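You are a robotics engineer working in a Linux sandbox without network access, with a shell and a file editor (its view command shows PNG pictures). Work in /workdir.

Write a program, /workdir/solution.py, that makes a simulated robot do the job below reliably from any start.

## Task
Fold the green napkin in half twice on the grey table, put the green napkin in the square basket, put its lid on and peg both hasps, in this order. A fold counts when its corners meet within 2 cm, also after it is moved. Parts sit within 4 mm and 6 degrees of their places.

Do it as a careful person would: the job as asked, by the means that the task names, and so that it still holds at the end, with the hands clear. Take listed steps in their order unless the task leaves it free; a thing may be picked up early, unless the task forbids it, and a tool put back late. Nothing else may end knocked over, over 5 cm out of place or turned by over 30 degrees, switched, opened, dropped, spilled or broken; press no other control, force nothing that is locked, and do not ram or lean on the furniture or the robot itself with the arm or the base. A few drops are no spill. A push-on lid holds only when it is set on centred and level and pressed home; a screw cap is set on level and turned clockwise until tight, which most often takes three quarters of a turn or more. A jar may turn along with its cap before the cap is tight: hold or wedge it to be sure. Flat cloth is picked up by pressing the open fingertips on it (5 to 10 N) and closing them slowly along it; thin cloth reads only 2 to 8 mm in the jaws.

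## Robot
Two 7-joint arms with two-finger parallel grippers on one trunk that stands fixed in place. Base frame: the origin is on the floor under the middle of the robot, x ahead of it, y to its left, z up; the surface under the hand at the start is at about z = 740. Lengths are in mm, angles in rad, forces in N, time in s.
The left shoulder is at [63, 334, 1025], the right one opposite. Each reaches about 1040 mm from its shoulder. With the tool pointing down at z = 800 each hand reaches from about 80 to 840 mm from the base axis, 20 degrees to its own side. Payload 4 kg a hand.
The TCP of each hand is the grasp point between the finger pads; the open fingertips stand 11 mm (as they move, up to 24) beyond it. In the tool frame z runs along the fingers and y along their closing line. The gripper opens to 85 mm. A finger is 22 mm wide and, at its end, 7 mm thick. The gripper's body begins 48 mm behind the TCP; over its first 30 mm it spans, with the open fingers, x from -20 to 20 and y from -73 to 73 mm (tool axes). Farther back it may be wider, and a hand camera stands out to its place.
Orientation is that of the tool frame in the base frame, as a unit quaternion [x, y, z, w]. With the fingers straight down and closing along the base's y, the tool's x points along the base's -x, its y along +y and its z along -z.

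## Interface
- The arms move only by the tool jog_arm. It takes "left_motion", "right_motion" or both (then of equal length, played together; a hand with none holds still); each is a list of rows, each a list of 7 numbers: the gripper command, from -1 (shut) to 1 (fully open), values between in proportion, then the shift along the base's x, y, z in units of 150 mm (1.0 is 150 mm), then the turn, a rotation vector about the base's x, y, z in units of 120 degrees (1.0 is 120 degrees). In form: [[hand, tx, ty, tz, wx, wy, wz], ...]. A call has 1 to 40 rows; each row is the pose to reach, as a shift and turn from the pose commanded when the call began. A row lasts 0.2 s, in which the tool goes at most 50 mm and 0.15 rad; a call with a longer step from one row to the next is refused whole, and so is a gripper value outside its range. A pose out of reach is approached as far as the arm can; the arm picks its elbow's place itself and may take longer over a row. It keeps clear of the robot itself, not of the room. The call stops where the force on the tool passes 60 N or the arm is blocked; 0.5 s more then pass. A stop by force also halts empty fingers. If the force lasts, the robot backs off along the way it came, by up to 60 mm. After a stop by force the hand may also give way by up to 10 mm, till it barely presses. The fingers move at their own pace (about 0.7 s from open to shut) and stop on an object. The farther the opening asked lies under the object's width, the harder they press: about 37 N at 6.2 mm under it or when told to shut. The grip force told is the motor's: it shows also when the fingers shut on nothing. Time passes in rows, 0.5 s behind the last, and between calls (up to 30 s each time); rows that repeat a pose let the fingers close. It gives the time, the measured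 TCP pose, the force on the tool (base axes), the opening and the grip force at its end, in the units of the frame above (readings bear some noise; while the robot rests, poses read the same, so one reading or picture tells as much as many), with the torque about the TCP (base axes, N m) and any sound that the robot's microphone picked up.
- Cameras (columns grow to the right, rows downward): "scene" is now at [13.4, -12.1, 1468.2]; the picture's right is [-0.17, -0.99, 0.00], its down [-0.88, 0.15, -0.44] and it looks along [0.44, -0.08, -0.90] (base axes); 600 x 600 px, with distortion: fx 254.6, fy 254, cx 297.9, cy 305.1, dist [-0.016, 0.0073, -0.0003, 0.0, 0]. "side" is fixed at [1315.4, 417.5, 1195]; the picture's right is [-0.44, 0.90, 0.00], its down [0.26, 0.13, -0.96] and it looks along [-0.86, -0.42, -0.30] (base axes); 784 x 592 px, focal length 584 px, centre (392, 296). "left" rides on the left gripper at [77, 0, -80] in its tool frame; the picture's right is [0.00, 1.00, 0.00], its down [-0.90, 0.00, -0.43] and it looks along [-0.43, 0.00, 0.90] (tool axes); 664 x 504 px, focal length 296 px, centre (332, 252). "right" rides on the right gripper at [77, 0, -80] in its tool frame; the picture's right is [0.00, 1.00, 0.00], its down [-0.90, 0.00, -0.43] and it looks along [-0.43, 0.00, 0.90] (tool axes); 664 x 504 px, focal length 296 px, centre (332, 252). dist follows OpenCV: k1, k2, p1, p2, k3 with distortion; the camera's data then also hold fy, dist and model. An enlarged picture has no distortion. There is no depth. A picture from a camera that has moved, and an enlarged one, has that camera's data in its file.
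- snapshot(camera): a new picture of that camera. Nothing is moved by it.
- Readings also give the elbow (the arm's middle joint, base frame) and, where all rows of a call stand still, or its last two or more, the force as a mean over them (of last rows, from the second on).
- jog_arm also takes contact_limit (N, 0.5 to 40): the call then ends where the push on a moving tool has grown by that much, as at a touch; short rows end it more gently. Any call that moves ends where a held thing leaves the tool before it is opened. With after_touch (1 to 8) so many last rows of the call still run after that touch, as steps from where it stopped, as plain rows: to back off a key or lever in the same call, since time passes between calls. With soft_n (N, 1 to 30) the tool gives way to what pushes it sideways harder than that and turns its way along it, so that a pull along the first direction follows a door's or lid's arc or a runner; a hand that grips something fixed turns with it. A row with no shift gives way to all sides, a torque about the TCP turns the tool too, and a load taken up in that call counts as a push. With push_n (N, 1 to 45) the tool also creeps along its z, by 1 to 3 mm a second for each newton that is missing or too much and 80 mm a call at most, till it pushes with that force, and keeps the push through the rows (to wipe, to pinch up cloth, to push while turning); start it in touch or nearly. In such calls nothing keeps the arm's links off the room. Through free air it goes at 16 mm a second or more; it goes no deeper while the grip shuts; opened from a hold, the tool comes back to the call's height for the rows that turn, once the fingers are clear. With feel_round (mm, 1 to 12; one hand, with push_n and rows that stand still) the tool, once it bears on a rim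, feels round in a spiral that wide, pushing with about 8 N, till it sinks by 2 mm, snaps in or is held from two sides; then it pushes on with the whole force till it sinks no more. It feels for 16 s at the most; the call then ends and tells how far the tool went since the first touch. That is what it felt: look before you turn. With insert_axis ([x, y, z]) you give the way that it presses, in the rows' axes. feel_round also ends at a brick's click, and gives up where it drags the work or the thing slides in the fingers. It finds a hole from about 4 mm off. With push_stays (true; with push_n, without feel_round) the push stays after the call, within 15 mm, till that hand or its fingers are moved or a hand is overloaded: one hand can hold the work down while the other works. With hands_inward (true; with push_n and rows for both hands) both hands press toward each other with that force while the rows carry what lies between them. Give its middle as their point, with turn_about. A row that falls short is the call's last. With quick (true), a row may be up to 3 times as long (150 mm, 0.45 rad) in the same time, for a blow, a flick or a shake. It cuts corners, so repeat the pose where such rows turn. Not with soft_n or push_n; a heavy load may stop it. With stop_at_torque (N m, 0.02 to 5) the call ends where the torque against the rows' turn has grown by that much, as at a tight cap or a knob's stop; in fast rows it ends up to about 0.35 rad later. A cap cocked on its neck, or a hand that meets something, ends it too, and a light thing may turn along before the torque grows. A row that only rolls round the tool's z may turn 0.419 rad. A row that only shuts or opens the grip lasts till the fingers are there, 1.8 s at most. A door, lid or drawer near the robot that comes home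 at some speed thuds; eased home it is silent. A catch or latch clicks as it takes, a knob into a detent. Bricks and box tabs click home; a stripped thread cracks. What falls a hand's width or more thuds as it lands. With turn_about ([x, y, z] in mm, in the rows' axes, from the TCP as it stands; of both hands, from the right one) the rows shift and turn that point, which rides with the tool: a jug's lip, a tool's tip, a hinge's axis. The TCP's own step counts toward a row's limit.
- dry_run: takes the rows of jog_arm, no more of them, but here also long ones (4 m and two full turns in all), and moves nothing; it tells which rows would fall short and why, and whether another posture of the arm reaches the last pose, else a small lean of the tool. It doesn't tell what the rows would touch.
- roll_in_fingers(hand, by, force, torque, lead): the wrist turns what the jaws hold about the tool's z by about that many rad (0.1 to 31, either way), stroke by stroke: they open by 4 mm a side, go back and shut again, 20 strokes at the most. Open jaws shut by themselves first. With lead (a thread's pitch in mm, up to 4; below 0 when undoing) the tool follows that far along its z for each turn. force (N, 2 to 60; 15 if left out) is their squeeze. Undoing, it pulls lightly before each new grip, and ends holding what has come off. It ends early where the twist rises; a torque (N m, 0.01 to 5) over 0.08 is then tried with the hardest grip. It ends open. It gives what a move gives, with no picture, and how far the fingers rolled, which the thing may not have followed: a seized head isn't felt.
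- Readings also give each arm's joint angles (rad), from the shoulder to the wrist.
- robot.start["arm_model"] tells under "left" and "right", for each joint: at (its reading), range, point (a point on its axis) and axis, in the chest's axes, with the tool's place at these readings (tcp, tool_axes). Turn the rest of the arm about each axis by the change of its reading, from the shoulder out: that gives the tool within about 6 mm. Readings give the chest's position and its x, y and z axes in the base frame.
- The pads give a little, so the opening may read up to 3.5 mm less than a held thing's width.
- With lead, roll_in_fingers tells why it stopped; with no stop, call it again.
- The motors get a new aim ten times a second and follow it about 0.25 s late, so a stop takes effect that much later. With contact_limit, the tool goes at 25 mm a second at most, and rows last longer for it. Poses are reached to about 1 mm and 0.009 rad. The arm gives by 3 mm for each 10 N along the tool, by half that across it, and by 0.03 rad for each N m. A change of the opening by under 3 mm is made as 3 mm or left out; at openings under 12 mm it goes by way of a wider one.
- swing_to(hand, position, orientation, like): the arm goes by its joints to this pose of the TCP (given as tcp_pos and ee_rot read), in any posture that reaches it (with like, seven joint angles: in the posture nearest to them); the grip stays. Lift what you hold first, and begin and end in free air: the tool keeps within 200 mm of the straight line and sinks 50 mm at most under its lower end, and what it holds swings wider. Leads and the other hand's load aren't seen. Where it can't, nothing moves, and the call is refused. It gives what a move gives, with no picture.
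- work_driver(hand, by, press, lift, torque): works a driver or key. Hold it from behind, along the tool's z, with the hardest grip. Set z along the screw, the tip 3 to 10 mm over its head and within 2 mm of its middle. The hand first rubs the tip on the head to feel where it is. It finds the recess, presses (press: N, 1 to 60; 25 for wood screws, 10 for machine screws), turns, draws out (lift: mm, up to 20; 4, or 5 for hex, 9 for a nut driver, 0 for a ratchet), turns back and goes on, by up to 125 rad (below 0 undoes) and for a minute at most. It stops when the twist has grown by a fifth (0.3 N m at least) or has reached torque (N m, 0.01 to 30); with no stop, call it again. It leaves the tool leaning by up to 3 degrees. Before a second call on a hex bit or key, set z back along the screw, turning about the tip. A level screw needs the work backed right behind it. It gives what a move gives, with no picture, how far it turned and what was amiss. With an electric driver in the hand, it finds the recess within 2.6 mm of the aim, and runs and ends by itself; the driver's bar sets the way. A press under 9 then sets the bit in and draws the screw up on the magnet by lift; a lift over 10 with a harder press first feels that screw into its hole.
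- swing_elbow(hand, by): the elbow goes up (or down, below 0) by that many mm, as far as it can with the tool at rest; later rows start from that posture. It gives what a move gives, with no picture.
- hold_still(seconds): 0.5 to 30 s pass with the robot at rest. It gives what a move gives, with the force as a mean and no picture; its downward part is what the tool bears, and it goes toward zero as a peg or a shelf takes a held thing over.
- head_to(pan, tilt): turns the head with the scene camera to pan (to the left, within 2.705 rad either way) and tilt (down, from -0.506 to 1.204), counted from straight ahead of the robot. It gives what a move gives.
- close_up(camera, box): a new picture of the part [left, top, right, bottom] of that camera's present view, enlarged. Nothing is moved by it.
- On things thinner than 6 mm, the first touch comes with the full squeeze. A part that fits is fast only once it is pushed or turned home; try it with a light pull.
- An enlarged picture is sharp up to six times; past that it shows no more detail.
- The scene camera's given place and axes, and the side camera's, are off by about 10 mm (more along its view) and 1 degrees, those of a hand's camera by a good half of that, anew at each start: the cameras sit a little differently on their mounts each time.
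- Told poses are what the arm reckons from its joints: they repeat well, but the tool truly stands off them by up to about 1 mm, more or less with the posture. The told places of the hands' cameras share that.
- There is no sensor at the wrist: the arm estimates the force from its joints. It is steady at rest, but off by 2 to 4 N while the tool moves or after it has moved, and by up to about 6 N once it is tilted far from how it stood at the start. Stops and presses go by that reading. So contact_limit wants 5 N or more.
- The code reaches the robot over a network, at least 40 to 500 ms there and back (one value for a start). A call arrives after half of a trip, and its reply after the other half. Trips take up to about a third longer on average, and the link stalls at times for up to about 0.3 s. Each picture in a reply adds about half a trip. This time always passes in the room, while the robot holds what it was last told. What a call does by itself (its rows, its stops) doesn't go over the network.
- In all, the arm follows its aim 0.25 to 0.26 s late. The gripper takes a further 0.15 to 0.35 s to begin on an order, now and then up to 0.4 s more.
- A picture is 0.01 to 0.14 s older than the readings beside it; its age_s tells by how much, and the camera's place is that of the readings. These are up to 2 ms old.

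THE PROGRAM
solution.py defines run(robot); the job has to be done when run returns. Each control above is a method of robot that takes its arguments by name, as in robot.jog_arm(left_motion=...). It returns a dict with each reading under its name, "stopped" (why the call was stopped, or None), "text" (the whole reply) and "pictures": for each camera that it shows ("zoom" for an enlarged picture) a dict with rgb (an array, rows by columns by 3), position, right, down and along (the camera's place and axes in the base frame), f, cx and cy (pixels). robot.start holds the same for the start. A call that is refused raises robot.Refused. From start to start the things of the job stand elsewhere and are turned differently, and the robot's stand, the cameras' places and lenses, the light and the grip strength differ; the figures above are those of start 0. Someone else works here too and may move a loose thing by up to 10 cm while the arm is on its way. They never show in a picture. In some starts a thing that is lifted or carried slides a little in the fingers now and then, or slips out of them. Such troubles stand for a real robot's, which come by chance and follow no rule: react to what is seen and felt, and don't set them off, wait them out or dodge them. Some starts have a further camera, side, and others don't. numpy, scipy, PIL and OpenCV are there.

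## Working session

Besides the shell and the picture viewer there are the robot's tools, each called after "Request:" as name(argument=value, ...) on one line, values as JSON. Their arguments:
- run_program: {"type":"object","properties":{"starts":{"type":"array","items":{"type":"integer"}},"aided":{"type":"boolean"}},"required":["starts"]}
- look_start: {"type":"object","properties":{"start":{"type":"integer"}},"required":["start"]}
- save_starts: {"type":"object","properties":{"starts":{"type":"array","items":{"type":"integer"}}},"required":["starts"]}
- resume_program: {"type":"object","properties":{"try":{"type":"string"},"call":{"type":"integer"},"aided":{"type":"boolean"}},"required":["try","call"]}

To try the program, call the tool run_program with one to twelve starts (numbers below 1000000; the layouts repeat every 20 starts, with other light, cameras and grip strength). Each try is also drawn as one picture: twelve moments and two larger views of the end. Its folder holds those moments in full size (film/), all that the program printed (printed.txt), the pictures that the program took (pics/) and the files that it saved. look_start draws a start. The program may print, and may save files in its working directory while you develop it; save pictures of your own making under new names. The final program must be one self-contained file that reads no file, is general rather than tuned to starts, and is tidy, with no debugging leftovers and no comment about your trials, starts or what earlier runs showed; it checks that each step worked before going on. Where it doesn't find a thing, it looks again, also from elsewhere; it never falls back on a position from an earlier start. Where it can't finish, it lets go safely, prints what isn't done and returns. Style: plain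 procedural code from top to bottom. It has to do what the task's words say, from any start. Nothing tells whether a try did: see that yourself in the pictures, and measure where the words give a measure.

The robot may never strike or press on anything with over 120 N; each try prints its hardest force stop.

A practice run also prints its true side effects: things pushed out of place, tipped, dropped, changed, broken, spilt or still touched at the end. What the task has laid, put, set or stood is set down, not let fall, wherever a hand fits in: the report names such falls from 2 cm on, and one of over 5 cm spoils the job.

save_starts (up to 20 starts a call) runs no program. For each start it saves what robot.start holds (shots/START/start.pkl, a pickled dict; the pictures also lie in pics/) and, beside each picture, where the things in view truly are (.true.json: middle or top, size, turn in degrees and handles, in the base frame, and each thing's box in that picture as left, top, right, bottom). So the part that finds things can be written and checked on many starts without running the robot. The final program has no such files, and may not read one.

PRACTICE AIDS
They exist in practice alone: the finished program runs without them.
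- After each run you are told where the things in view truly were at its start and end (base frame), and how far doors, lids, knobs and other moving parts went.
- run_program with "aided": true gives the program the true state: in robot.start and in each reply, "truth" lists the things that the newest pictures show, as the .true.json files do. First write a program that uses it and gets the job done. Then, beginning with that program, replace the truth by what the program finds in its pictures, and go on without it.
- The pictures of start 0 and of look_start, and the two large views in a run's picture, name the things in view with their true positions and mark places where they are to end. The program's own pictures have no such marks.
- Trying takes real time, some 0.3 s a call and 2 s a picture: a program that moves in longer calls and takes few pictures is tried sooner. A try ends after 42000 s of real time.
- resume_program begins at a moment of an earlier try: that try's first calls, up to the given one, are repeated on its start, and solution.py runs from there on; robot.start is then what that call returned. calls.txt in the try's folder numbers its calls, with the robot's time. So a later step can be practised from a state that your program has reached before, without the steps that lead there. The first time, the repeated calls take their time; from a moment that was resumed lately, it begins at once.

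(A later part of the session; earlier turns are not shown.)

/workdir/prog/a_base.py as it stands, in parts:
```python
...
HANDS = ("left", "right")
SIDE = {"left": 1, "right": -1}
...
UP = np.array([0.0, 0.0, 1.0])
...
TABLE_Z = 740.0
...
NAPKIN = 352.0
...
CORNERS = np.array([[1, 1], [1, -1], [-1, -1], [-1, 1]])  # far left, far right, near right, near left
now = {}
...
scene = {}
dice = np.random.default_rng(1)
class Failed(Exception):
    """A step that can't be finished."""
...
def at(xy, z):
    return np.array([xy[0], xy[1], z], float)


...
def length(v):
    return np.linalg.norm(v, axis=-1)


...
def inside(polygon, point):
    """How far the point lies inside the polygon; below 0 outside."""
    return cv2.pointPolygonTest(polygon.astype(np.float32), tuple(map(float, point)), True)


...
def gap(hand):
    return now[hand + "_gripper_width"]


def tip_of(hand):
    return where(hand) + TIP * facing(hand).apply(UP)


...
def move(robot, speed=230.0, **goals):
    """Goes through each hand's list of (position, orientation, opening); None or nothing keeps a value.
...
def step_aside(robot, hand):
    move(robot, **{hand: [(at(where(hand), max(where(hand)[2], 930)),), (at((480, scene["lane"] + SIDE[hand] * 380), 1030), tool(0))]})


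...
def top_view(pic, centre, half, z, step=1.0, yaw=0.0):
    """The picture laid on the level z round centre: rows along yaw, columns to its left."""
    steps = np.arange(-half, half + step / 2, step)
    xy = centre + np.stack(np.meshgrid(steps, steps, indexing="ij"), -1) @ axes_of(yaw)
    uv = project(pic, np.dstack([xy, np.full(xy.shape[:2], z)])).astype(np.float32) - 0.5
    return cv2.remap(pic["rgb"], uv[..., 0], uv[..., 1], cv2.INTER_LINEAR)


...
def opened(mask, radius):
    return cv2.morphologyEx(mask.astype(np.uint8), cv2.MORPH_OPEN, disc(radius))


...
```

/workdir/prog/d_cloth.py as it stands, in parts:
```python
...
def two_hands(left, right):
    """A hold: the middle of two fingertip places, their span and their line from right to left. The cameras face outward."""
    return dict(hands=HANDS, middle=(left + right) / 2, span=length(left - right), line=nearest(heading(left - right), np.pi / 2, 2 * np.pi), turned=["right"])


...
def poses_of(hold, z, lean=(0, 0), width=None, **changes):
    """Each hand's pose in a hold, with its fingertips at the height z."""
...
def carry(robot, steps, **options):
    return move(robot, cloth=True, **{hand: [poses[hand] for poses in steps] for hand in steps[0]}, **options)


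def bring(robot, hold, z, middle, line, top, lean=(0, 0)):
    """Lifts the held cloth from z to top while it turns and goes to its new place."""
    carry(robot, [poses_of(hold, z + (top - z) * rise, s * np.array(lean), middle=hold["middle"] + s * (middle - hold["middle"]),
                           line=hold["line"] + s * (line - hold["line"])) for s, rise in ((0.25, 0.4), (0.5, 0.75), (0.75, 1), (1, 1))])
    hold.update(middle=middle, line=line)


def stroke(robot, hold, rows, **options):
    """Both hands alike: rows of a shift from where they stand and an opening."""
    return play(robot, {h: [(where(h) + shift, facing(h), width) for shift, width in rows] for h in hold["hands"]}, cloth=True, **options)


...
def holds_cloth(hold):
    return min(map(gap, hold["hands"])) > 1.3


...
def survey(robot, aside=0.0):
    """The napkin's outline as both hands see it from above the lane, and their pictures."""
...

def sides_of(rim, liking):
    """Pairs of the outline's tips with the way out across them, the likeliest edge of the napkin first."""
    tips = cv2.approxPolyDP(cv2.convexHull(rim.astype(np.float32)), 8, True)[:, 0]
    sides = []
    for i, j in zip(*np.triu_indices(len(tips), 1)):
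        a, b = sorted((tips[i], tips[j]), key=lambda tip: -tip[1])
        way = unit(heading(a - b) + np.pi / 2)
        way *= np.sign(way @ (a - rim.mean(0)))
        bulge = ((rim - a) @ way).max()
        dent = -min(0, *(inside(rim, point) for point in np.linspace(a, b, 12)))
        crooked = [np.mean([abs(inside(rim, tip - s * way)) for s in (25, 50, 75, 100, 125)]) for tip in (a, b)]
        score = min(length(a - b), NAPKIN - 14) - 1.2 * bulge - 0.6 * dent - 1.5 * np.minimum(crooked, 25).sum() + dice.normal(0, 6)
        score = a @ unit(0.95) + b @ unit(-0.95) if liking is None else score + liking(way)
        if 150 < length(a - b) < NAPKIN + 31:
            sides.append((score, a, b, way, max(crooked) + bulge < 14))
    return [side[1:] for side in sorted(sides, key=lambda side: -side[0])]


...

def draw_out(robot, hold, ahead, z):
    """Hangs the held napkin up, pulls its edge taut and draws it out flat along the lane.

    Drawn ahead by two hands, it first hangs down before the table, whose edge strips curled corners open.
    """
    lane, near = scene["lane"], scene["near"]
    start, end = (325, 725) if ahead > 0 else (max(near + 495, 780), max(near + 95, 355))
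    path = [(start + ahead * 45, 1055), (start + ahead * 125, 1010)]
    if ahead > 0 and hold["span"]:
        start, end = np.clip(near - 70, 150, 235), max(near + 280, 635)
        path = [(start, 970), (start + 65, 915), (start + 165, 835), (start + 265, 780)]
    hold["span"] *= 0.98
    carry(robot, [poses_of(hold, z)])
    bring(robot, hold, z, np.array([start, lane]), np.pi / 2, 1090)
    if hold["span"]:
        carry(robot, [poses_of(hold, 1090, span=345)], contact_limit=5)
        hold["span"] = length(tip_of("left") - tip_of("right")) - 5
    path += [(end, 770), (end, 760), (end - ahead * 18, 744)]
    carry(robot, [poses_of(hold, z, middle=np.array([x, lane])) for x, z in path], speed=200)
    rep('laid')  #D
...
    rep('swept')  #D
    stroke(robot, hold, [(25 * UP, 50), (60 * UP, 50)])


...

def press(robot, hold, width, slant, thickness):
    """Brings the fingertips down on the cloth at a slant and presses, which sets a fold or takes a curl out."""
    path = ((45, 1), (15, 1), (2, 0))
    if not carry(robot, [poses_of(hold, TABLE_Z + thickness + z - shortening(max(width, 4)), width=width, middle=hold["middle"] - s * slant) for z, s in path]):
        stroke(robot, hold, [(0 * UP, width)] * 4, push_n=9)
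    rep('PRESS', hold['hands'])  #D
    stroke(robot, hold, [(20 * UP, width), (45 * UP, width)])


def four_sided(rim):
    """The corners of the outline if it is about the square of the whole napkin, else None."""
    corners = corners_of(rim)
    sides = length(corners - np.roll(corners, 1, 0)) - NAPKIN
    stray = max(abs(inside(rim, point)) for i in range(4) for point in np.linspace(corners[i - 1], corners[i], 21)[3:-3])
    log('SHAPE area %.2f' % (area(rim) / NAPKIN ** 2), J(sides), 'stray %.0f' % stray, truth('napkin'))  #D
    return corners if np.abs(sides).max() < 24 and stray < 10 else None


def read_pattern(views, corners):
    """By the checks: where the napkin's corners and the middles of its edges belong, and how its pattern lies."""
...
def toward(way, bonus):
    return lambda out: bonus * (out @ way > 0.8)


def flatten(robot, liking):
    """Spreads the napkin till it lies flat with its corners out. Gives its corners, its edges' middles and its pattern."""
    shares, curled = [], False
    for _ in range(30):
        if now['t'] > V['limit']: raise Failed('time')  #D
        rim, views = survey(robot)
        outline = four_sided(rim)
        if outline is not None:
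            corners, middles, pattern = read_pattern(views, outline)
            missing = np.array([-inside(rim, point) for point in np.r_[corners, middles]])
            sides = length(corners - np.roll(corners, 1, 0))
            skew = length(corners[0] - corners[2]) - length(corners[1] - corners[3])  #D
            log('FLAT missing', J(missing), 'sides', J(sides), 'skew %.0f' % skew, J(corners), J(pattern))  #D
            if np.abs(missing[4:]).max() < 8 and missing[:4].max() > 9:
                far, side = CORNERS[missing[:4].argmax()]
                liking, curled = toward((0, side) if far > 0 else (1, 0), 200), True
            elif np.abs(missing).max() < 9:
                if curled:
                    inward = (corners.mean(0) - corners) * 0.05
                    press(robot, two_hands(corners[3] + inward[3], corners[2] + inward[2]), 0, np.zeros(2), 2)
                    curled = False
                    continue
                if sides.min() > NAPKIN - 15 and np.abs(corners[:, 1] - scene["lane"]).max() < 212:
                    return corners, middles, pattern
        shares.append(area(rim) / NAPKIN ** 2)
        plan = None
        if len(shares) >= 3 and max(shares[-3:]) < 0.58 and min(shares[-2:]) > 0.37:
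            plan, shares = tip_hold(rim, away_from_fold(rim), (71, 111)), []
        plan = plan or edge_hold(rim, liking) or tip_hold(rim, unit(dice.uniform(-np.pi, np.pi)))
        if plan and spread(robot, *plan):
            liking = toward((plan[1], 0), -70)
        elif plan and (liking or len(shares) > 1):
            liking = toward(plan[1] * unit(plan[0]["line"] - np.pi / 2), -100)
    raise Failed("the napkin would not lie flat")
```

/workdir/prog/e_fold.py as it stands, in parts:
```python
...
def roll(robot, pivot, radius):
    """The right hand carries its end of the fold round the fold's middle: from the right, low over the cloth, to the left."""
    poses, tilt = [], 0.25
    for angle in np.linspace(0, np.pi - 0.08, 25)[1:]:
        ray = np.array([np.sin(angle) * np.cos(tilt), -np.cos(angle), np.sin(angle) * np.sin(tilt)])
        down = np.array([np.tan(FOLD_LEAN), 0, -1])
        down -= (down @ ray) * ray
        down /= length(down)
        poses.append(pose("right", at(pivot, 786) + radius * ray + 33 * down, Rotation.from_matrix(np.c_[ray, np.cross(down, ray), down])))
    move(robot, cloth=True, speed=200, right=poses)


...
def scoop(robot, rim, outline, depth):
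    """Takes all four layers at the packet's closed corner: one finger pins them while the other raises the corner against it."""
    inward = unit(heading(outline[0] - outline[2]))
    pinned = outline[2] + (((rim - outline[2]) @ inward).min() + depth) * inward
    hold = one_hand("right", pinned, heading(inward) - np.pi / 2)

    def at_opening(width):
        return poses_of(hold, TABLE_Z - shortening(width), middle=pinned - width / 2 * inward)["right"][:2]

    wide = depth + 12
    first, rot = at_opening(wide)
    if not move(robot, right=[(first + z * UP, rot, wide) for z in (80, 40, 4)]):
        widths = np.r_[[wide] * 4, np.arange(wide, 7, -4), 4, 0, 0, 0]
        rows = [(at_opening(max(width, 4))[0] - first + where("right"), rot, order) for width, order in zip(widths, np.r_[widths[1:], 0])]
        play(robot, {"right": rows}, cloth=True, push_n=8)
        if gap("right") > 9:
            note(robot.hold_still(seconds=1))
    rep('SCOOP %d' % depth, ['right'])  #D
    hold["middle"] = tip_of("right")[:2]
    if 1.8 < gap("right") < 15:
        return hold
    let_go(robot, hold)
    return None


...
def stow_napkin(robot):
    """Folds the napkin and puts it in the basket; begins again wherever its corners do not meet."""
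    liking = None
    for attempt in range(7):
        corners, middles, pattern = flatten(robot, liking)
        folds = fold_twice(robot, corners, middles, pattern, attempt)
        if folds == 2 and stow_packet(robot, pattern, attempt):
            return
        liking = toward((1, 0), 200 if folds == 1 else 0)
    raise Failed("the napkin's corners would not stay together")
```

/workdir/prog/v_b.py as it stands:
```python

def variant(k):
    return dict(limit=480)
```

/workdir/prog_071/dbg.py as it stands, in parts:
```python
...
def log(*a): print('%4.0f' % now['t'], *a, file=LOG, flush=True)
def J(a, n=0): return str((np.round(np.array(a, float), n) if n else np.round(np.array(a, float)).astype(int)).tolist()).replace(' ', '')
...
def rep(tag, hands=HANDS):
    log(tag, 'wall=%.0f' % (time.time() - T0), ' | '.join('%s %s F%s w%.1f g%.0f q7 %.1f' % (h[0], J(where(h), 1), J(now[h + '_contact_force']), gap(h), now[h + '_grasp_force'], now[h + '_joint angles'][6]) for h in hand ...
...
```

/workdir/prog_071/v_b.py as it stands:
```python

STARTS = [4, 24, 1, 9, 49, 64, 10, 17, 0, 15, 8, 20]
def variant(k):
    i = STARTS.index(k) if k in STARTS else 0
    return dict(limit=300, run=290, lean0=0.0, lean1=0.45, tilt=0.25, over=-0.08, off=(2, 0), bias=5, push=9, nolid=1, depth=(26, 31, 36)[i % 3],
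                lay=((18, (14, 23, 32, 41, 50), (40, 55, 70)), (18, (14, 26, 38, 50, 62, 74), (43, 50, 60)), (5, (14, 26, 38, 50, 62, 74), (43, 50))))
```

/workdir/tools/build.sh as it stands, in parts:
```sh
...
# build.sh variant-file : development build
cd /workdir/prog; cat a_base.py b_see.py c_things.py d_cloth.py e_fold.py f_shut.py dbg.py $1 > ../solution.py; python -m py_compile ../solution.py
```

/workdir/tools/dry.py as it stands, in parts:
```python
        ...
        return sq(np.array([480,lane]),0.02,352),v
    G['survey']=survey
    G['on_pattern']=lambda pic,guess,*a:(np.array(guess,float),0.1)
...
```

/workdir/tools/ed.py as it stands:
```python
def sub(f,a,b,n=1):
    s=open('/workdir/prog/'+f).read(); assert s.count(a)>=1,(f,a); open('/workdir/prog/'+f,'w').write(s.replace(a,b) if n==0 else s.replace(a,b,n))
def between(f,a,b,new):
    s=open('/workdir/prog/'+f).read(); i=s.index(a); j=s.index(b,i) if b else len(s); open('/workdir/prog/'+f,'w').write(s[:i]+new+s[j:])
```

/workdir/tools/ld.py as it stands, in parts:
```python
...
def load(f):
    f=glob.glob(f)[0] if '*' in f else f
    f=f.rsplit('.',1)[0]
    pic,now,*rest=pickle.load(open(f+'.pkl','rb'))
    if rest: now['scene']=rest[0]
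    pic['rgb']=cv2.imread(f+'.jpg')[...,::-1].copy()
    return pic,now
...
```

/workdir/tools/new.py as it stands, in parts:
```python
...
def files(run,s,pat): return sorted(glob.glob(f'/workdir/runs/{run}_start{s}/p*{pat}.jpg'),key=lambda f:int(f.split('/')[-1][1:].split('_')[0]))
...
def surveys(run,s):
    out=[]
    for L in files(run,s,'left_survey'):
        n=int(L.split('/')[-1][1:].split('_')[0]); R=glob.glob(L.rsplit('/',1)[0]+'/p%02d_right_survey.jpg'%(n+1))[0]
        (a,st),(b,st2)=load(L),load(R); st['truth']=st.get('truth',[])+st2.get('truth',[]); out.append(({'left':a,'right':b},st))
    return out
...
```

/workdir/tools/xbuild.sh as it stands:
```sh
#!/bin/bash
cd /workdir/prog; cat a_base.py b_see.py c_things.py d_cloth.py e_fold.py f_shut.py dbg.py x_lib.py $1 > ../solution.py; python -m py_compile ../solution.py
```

View /workdir/v/a.jpg

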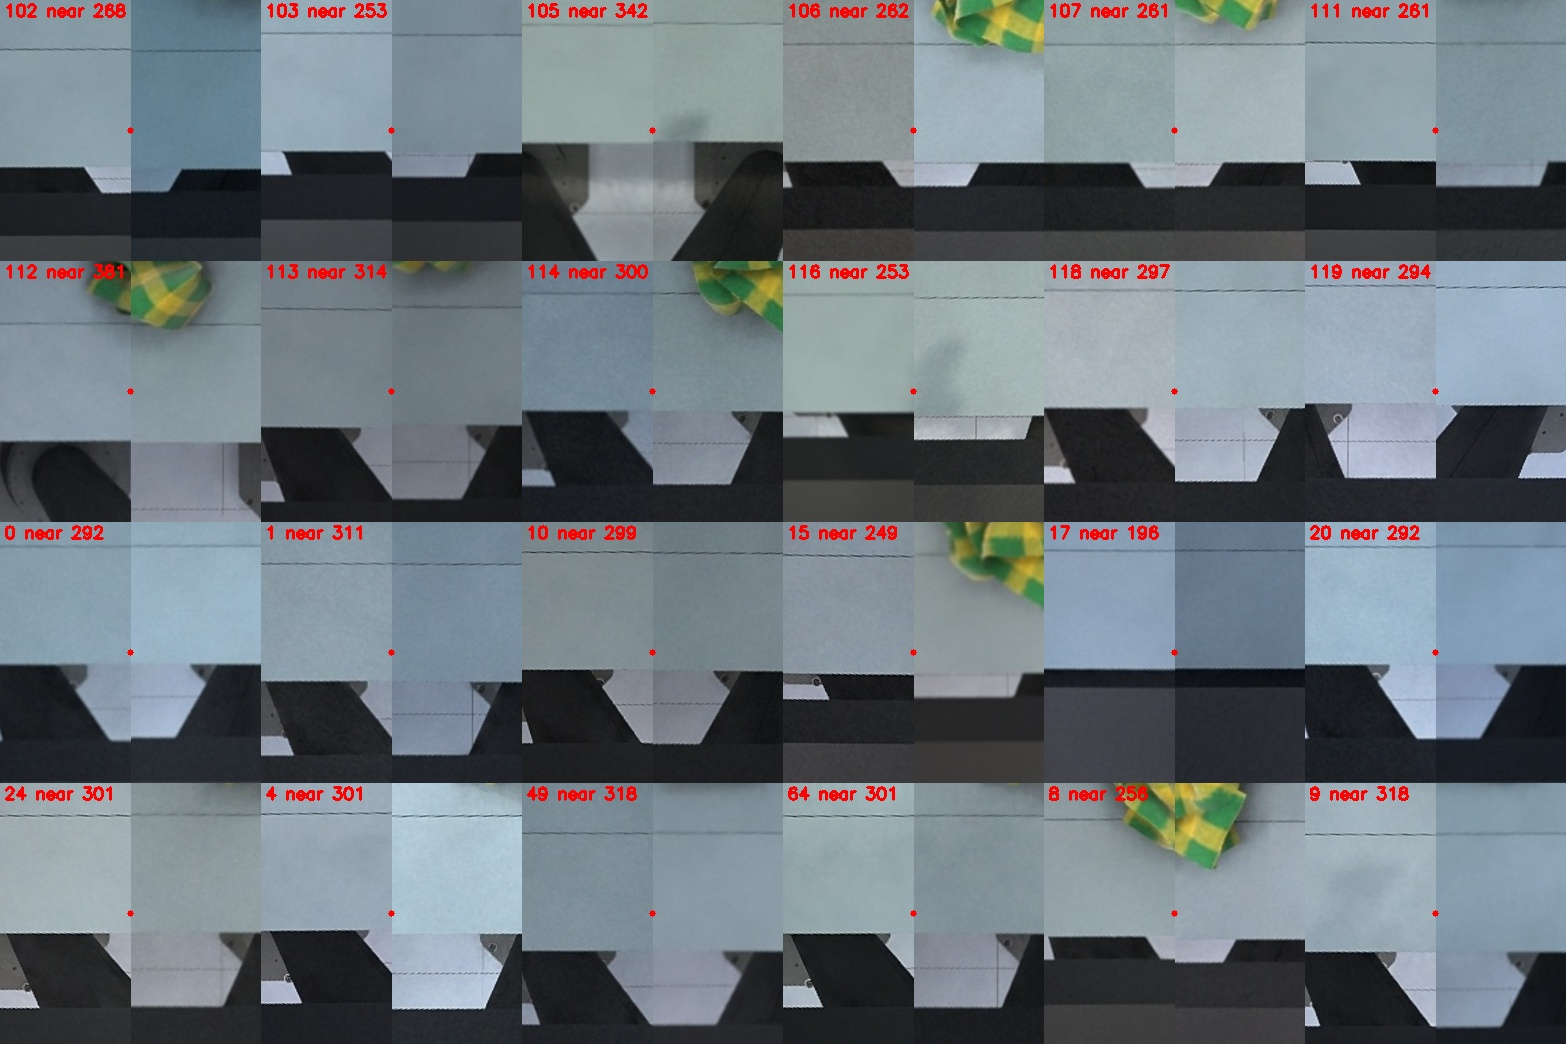

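```bash
cd /workdir; cat > /tmp/e.py <<'EOF'
exec(open('/workdir/tools/ed.py').read())
sub('d_cloth.py', "def sides_of(rim, liking):", '''def near_edge(views):
    """How near the table may be used: up to its edge, past which the robot's dark base shows, else up to the pegs."""
    tops = [top_view(views[hand], np.array([scene["near"] - 110, scene["lane"] + SIDE[hand] * 135]), 125, TABLE_Z).max(2) for hand in HANDS]
    dark = np.hstack([opened(top < 0.45 * np.median(top[-15:]), 4) for top in tops]).mean(1) > 0.05
    return scene["near"] - 225 + np.flatnonzero(dark[115:235]).max(initial=110) * dark[115:235].any() + 115


def sides_of(rim, liking):''')
EOF
cat > /tmp/p.py <<'EOF'
exec(open('/workdir/tools/new.py').read())
def near_edge(views):
    xs = scene["near"] - 110 + np.arange(-125, 126)
    tops = [top_view(views[hand], np.array([xs[125], scene["lane"] + SIDE[hand] * 135]), 125, TABLE_Z).max(2) for hand in HANDS]
    dark = np.hstack([opened(top < 0.45 * np.median(top[-15:]), 4) for top in tops]).mean(1)
    return xs[dark > 0.05].max(), dark[xs < xs[dark > 0.05].max()-3][-1], dark[xs > xs[dark > 0.05].max()+3].max()
for run in ('072','071','070','065'):
  o=[]
  for d in sorted(glob.glob(f'/workdir/runs/{run}_*')):
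    s=int(d.split('start')[1]); v,st=surveys(run,s)[0]
    p,st,sc=pickle.load(open(files(run,s,'left_survey')[0][:-4]+'.pkl','rb')); scene.update(sc)
    o.append('%d: %.0f (%.2f %.2f)'%(s,*near_edge(v)))
  print(', '.join(o))
EOF
python /tmp/p.py
```

```text
102: 230 (0.39 0.00), 103: 231 (0.37 0.00), 105: 329 (0.64 0.00), 106: 230 (0.39 0.00), 107: 228 (0.39 0.00), 111: 230 (0.32 0.00), 112: 330 (0.60 0.00), 113: 279 (0.43 0.00), 114: 279 (0.44 0.00), 116: 231 (0.30 0.00), 118: 280 (0.33 0.00), 119: 281 (0.40 0.00)
0: 279 (0.48 0.00), 1: 281 (0.46 0.00), 10: 281 (0.39 0.00), 15: 227 (0.35 0.00), 17: 180 (1.00 0.00), 20: 279 (0.33 0.00), 24: 280 (0.37 0.00), 4: 283 (0.32 0.00), 49: 280 (0.44 0.00), 64: 280 (0.33 0.00), 8: 232 (0.38 0.00), 9: 279 (0.32 0.00)
0: 279 (0.47 0.00), 1: 281 (0.44 0.00), 10: 283 (0.35 0.00), 11: 230 (0.33 0.00), 12: 329 (0.61 0.00), 15: 228 (0.34 0.00), 17: 179 (1.00 0.00), 24: 280 (0.36 0.00), 4: 280 (0.33 0.00), 49: 279 (0.49 0.00), 8: 233 (0.37 0.00), 9: 279 (0.32 0.00)
0: 279 (0.48 0.00), 10: 282 (0.38 0.00), 11: 231 (0.33 0.00), 12: 329 (0.61 0.00), 15: 229 (0.34 0.00), 17: 179 (1.00 0.00), 24: 281 (0.35 0.00), 4: 282 (0.32 0.00), 49: 280 (0.47 0.00), 64: 281 (0.32 0.00), 8: 232 (0.38 0.00), 9: 279 (0.32 0.00)
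```

```bash
cd /workdir; cat > /tmp/e.py <<'EOF'
exec(open('/workdir/tools/ed.py').read())
sub('d_cloth.py', "def sides_of(rim, liking):", '''def find_edge(robot):
    """The table may be used up to the pegs, and on to its near edge if the robot's dark base shows past that."""
    views = survey(robot)[1]
    xs = scene["near"] + np.arange(-235, 16)
    tops = [top_view(views[hand], np.array([xs[125], scene["lane"] + SIDE[hand] * 135]), 125, TABLE_Z).max(2) for hand in HANDS]
    dark = np.hstack([opened(top < 0.45 * np.median(top[-15:]), 4) for top in tops]).mean(1) > 0.1
    if dark[85:].any():
        scene["near"] = min(scene["near"], xs[dark].max() + 15)
    log('NEAR', scene['near'])  #D


def sides_of(rim, liking):''')
between('d_cloth.py', "def draw_out(", "    carry(robot, [poses_of(hold, z, middle=np.array([x, lane]))", '''def pull_taut(robot, hold, z):
    """Draws the hands apart till the edge between them is taut. Gives the hold, which is one hand's if the other has lost it."""
    carry(robot, [poses_of(hold, z, span=345)], contact_limit=5)
    if holds_cloth(hold):
        return dict(hold, span=length(tip_of("left") - tip_of("right")) - 5)
    empty, hand = sorted(HANDS, key=gap)
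    log('LOST', empty)  #D
    move(robot, **{empty: [(None, None, 50)]})
    step_aside(robot, empty)
    return dict(hold, hands=(hand,), span=0)


def draw_out(robot, hold, ahead, z):
    """Hangs the held napkin up, pulls its edge taut and draws it out flat along the lane.

    Drawn ahead by two hands, it first hangs down before the table, whose edge strips curled corners open.
    """
    lane, near = scene["lane"], scene["near"]
    start = max(near + 495, 780) if ahead < 0 else np.clip(near - 70, 150, 235) if hold["span"] else 325
    hold["span"] *= 0.98
    carry(robot, [poses_of(hold, z)])
    bring(robot, hold, z, np.array([start, lane]), np.pi / 2, 1090)
    if hold["span"]:
        hold = pull_taut(robot, hold, 1090)
    path, end = [(start + ahead * 45, 1055), (start + ahead * 125, 1010)], max(near + 95, 365) if ahead < 0 else 725
    if ahead > 0 and hold["span"]:
        path, end = [(start, 970), (start + 65, 915), (start + 165, 835), (start + 265, 780)], max(near + 290, 635)
    elif ahead > 0:
        path = [(325, 1090), (370, 1055), (450, 1010)]
    path += [(end, 770), (end, 760), (end - ahead * 18, 744)]
''')
between('d_cloth.py', "def flatten(", "        shares.append(", '''def flatten(robot, liking):
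    """Spreads the napkin till it lies flat with its corners out. Gives its corners, its edges' middles and its pattern.

    A tucked corner is turned to the near side and drawn over the table's edge; if it stays, it is turned on.
    The cloth gives more along one diagonal, so it is also turned till its pattern lies the way that the folds need.
    """
    shares, tucked = [], None
    for _ in range(36):
        if now['t'] > V['limit']: raise Failed('time')  #D
        rim, views = survey(robot)
        outline = four_sided(rim)
        if outline is not None:
            corners, middles, pattern = read_pattern(views, outline)
            missing = np.array([-inside(rim, point) for point in np.r_[corners, middles]])
            sides = length(corners - np.roll(corners, 1, 0))
            skew = length(corners[0] - corners[2]) - length(corners[1] - corners[3])  #D
            log('FLAT missing', J(missing), 'sides', J(sides), 'skew %.0f' % skew, J(corners), J(pattern))  #D
            if np.abs(missing[4:]).max() < 8 and missing[:4].max() > 9:
                again, tucked = tucked == missing[:4].argmax(), missing[:4].argmax()
                far, side = CORNERS[tucked]
                liking = toward((0, dice.choice((-1, 1))) if again else (0, side) if far > 0 else (1, 0), 200)
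            elif np.abs(missing).max() < 9:
                if pattern[0] * pattern[1] < 0:
                    liking = toward((0, 1 if scene["lane"] < 0 else -1), 200)
                elif tucked is not None:
                    inward, tucked = (corners.mean(0) - corners) * 0.05, None
                    press(robot, two_hands(corners[3] + inward[3], corners[2] + inward[2]))
                    continue
                elif sides.min() > NAPKIN - 15 and np.abs(corners[:, 1] - scene["lane"]).max() < 212:
                    return corners, middles, pattern
''')
between('d_cloth.py', "def press(", "def four_sided", '''def press(robot, hold):
    """Presses the shut fingertips on the cloth, which takes a curl out."""
    if not carry(robot, [poses_of(hold, TABLE_Z + z, width=0) for z in (47, 17, 4)]):
        stroke(robot, hold, [(0 * UP, 0)] * 4, push_n=9)
    rep('PRESS', hold['hands'])  #D
    stroke(robot, hold, [(20 * UP, 0), (45 * UP, 0)])


''')
sub('e_fold.py', "at(pivot, 786) + radius * ray", "at(pivot, 786) + (radius + 1.3 * angle) * ray")
sub('e_fold.py', "if 1.8 < gap(\"right\") < 15:", "if 2.2 < gap(\"right\") < 15:")
sub('e_fold.py', "    liking = None\n    for attempt", "    find_edge(robot)\n    liking = None\n    for attempt")
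EOF
python /tmp/e.py; sed -n '/^def pull_taut/,/^def spread/p' prog/d_cloth.py; sed -i "s/    G\['survey'\]=survey/    G['survey']=survey; G['find_edge']=lambda r:G['scene'].update(near=th('grey table')[0].get('centre',th('grey table')[0].get('top'))[0]-340)/" tools/dry.py; python - <<'EOF'
import json
T=json.load(open('/workdir/shots/0/pics/000_scene.true.json'))['things']; print([t for t in T if 'table' in t['name']])
EOF
tools/build.sh v_b.py; python tools/dry.py 2>&1 | cut -c1-330
```

```text
def pull_taut(robot, hold, z):
    """Draws the hands apart till the edge between them is taut. Gives the hold, which is one hand's if the other has lost it."""
    carry(robot, [poses_of(hold, z, span=345)], contact_limit=5)
    if holds_cloth(hold):
        return dict(hold, span=length(tip_of("left") - tip_of("right")) - 5)
    empty, hand = sorted(HANDS, key=gap)
    log('LOST', empty)  #D
    move(robot, **{empty: [(None, None, 50)]})
    step_aside(robot, empty)
    return dict(hold, hands=(hand,), span=0)


def draw_out(robot, hold, ahead, z):
    """Hangs the held napkin up, pulls its edge taut and draws it out flat along the lane.

    Drawn ahead by two hands, it first hangs down before the table, whose edge strips curled corners open.
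    """
    lane, near = scene["lane"], scene["near"]
    start = max(near + 495, 780) if ahead < 0 else np.clip(near - 70, 150, 235) if hold["span"] else 325
    hold["span"] *= 0.98
    carry(robot, [poses_of(hold, z)])
    bring(robot, hold, z, np.array([start, lane]), np.pi / 2, 1090)
    if hold["span"]:
        hold = pull_taut(robot, hold, 1090)
    path, end = [(start + ahead * 45, 1055), (start + ahead * 125, 1010)], max(near + 95, 365) if ahead < 0 else 725
    if ahead > 0 and hold["span"]:
        path, end = [(start, 970), (start + 65, 915), (start + 165, 835), (start + 265, 780)], max(near + 290, 635)
    elif ahead > 0:
        path = [(325, 1090), (370, 1055), (450, 1010)]
    path += [(end, 770), (end, 760), (end - ahead * 18, 744)]
    carry(robot, [poses_of(hold, z, middle=np.array([x, lane])) for x, z in path], speed=200)
    rep('laid')  #D
    rows = [(0, 0)] * 4 + [(w / 2, w) for w in (14, 23, 32, 41, 50)] + [(x, 50) for x in (40, 55, 70)]
    stroke(robot, hold, [(np.array([ahead * x, 0, -shortening(max(w, 10))]), w) for x, w in rows], push_n=9)
    rep('swept')  #D
    stroke(robot, hold, [(25 * UP, 50), (60 * UP, 50)])


def spread(robot, hold, ahead):
[{'name': 'grey table', 'top': [635.0, -140.0, 740.0], 'size': [1340.0, 690.0], 'yaw': -90.0}]
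0 t=386 done 3 lane 23 []
1 t=384 done 3 lane 74 []
2 t=388 done 3 lane 9 []
3 t=384 done 3 lane 69 []
4 t=389 done 3 lane 95 []
5 t=386 done 3 lane -28 []
6 t=384 done 3 lane 31 []
7 t=389 done 3 lane 3 []
8 t=387 done 3 lane 25 []
9 t=374 done 3 lane 52 []
10 t=386 done 3 lane 29 []
11 t=389 done 3 lane 116 []
12 t=393 done 3 lane 149 []
13 t=387 done 3 lane 60 []
14 t=389 done 3 lane 76 []
15 t=389 done 3 lane 110 []
16 t=387 done 3 lane 135 [('right', 49.0, [175.0, 0.0, 1114.0], 528, np.float64(-2.81))]
17 t=395 done 3 lane 98 [('right', 50.4, [150.0, -37.0, 1114.0], 500, np.float64(-2.85)), ('right', 54.1, [150.0, -76.0, 1114.0], 479, np.float64(-2.81)), ('right', 55.0, [150.0, -75.0, 1084.0], 455, np.float64(-2.81)), ('right', 133.3, [150.0, -63.0, 1114.0], 486, np.float64(-2.82)), ('right', 137.0, [150.0, -76.0, 1114.0], 479
18 t=387 done 3 lane 77 []
19 t=386 done 3 lane -98 []
```

```bash
cd /workdir; cat > /tmp/e.py <<'EOF'
exec(open('/workdir/tools/ed.py').read())
between('d_cloth.py', "    path, end = [(start + ahead * 45", "    path += [(end, 770)", '''    if ahead < 0:
        path, end = [(start - 45, 1055), (start - 125, 1010)], max(near + 95, 365)
    elif hold["span"]:
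        path, end = [(start, 970), (start + 65, 915), (start + 165, 835), (start + 265, 780)], max(near + 290, 635)
    else:
        path, end = [(325, 1090), (370, 1055), (450, 1010)], 725
''')
EOF
python /tmp/e.py; sed -i 's/limit=480/limit=500/' prog/v_b.py; tools/build.sh v_b.py; python tools/dry.py 0 12 16 | cut -c1-200
```

```text
0 t=386 done 3 lane 23 []
12 t=393 done 3 lane 149 []
16 t=387 done 3 lane 135 [('right', 49.0, [175.0, 0.0, 1114.0], 528, np.float64(-2.81))]
```

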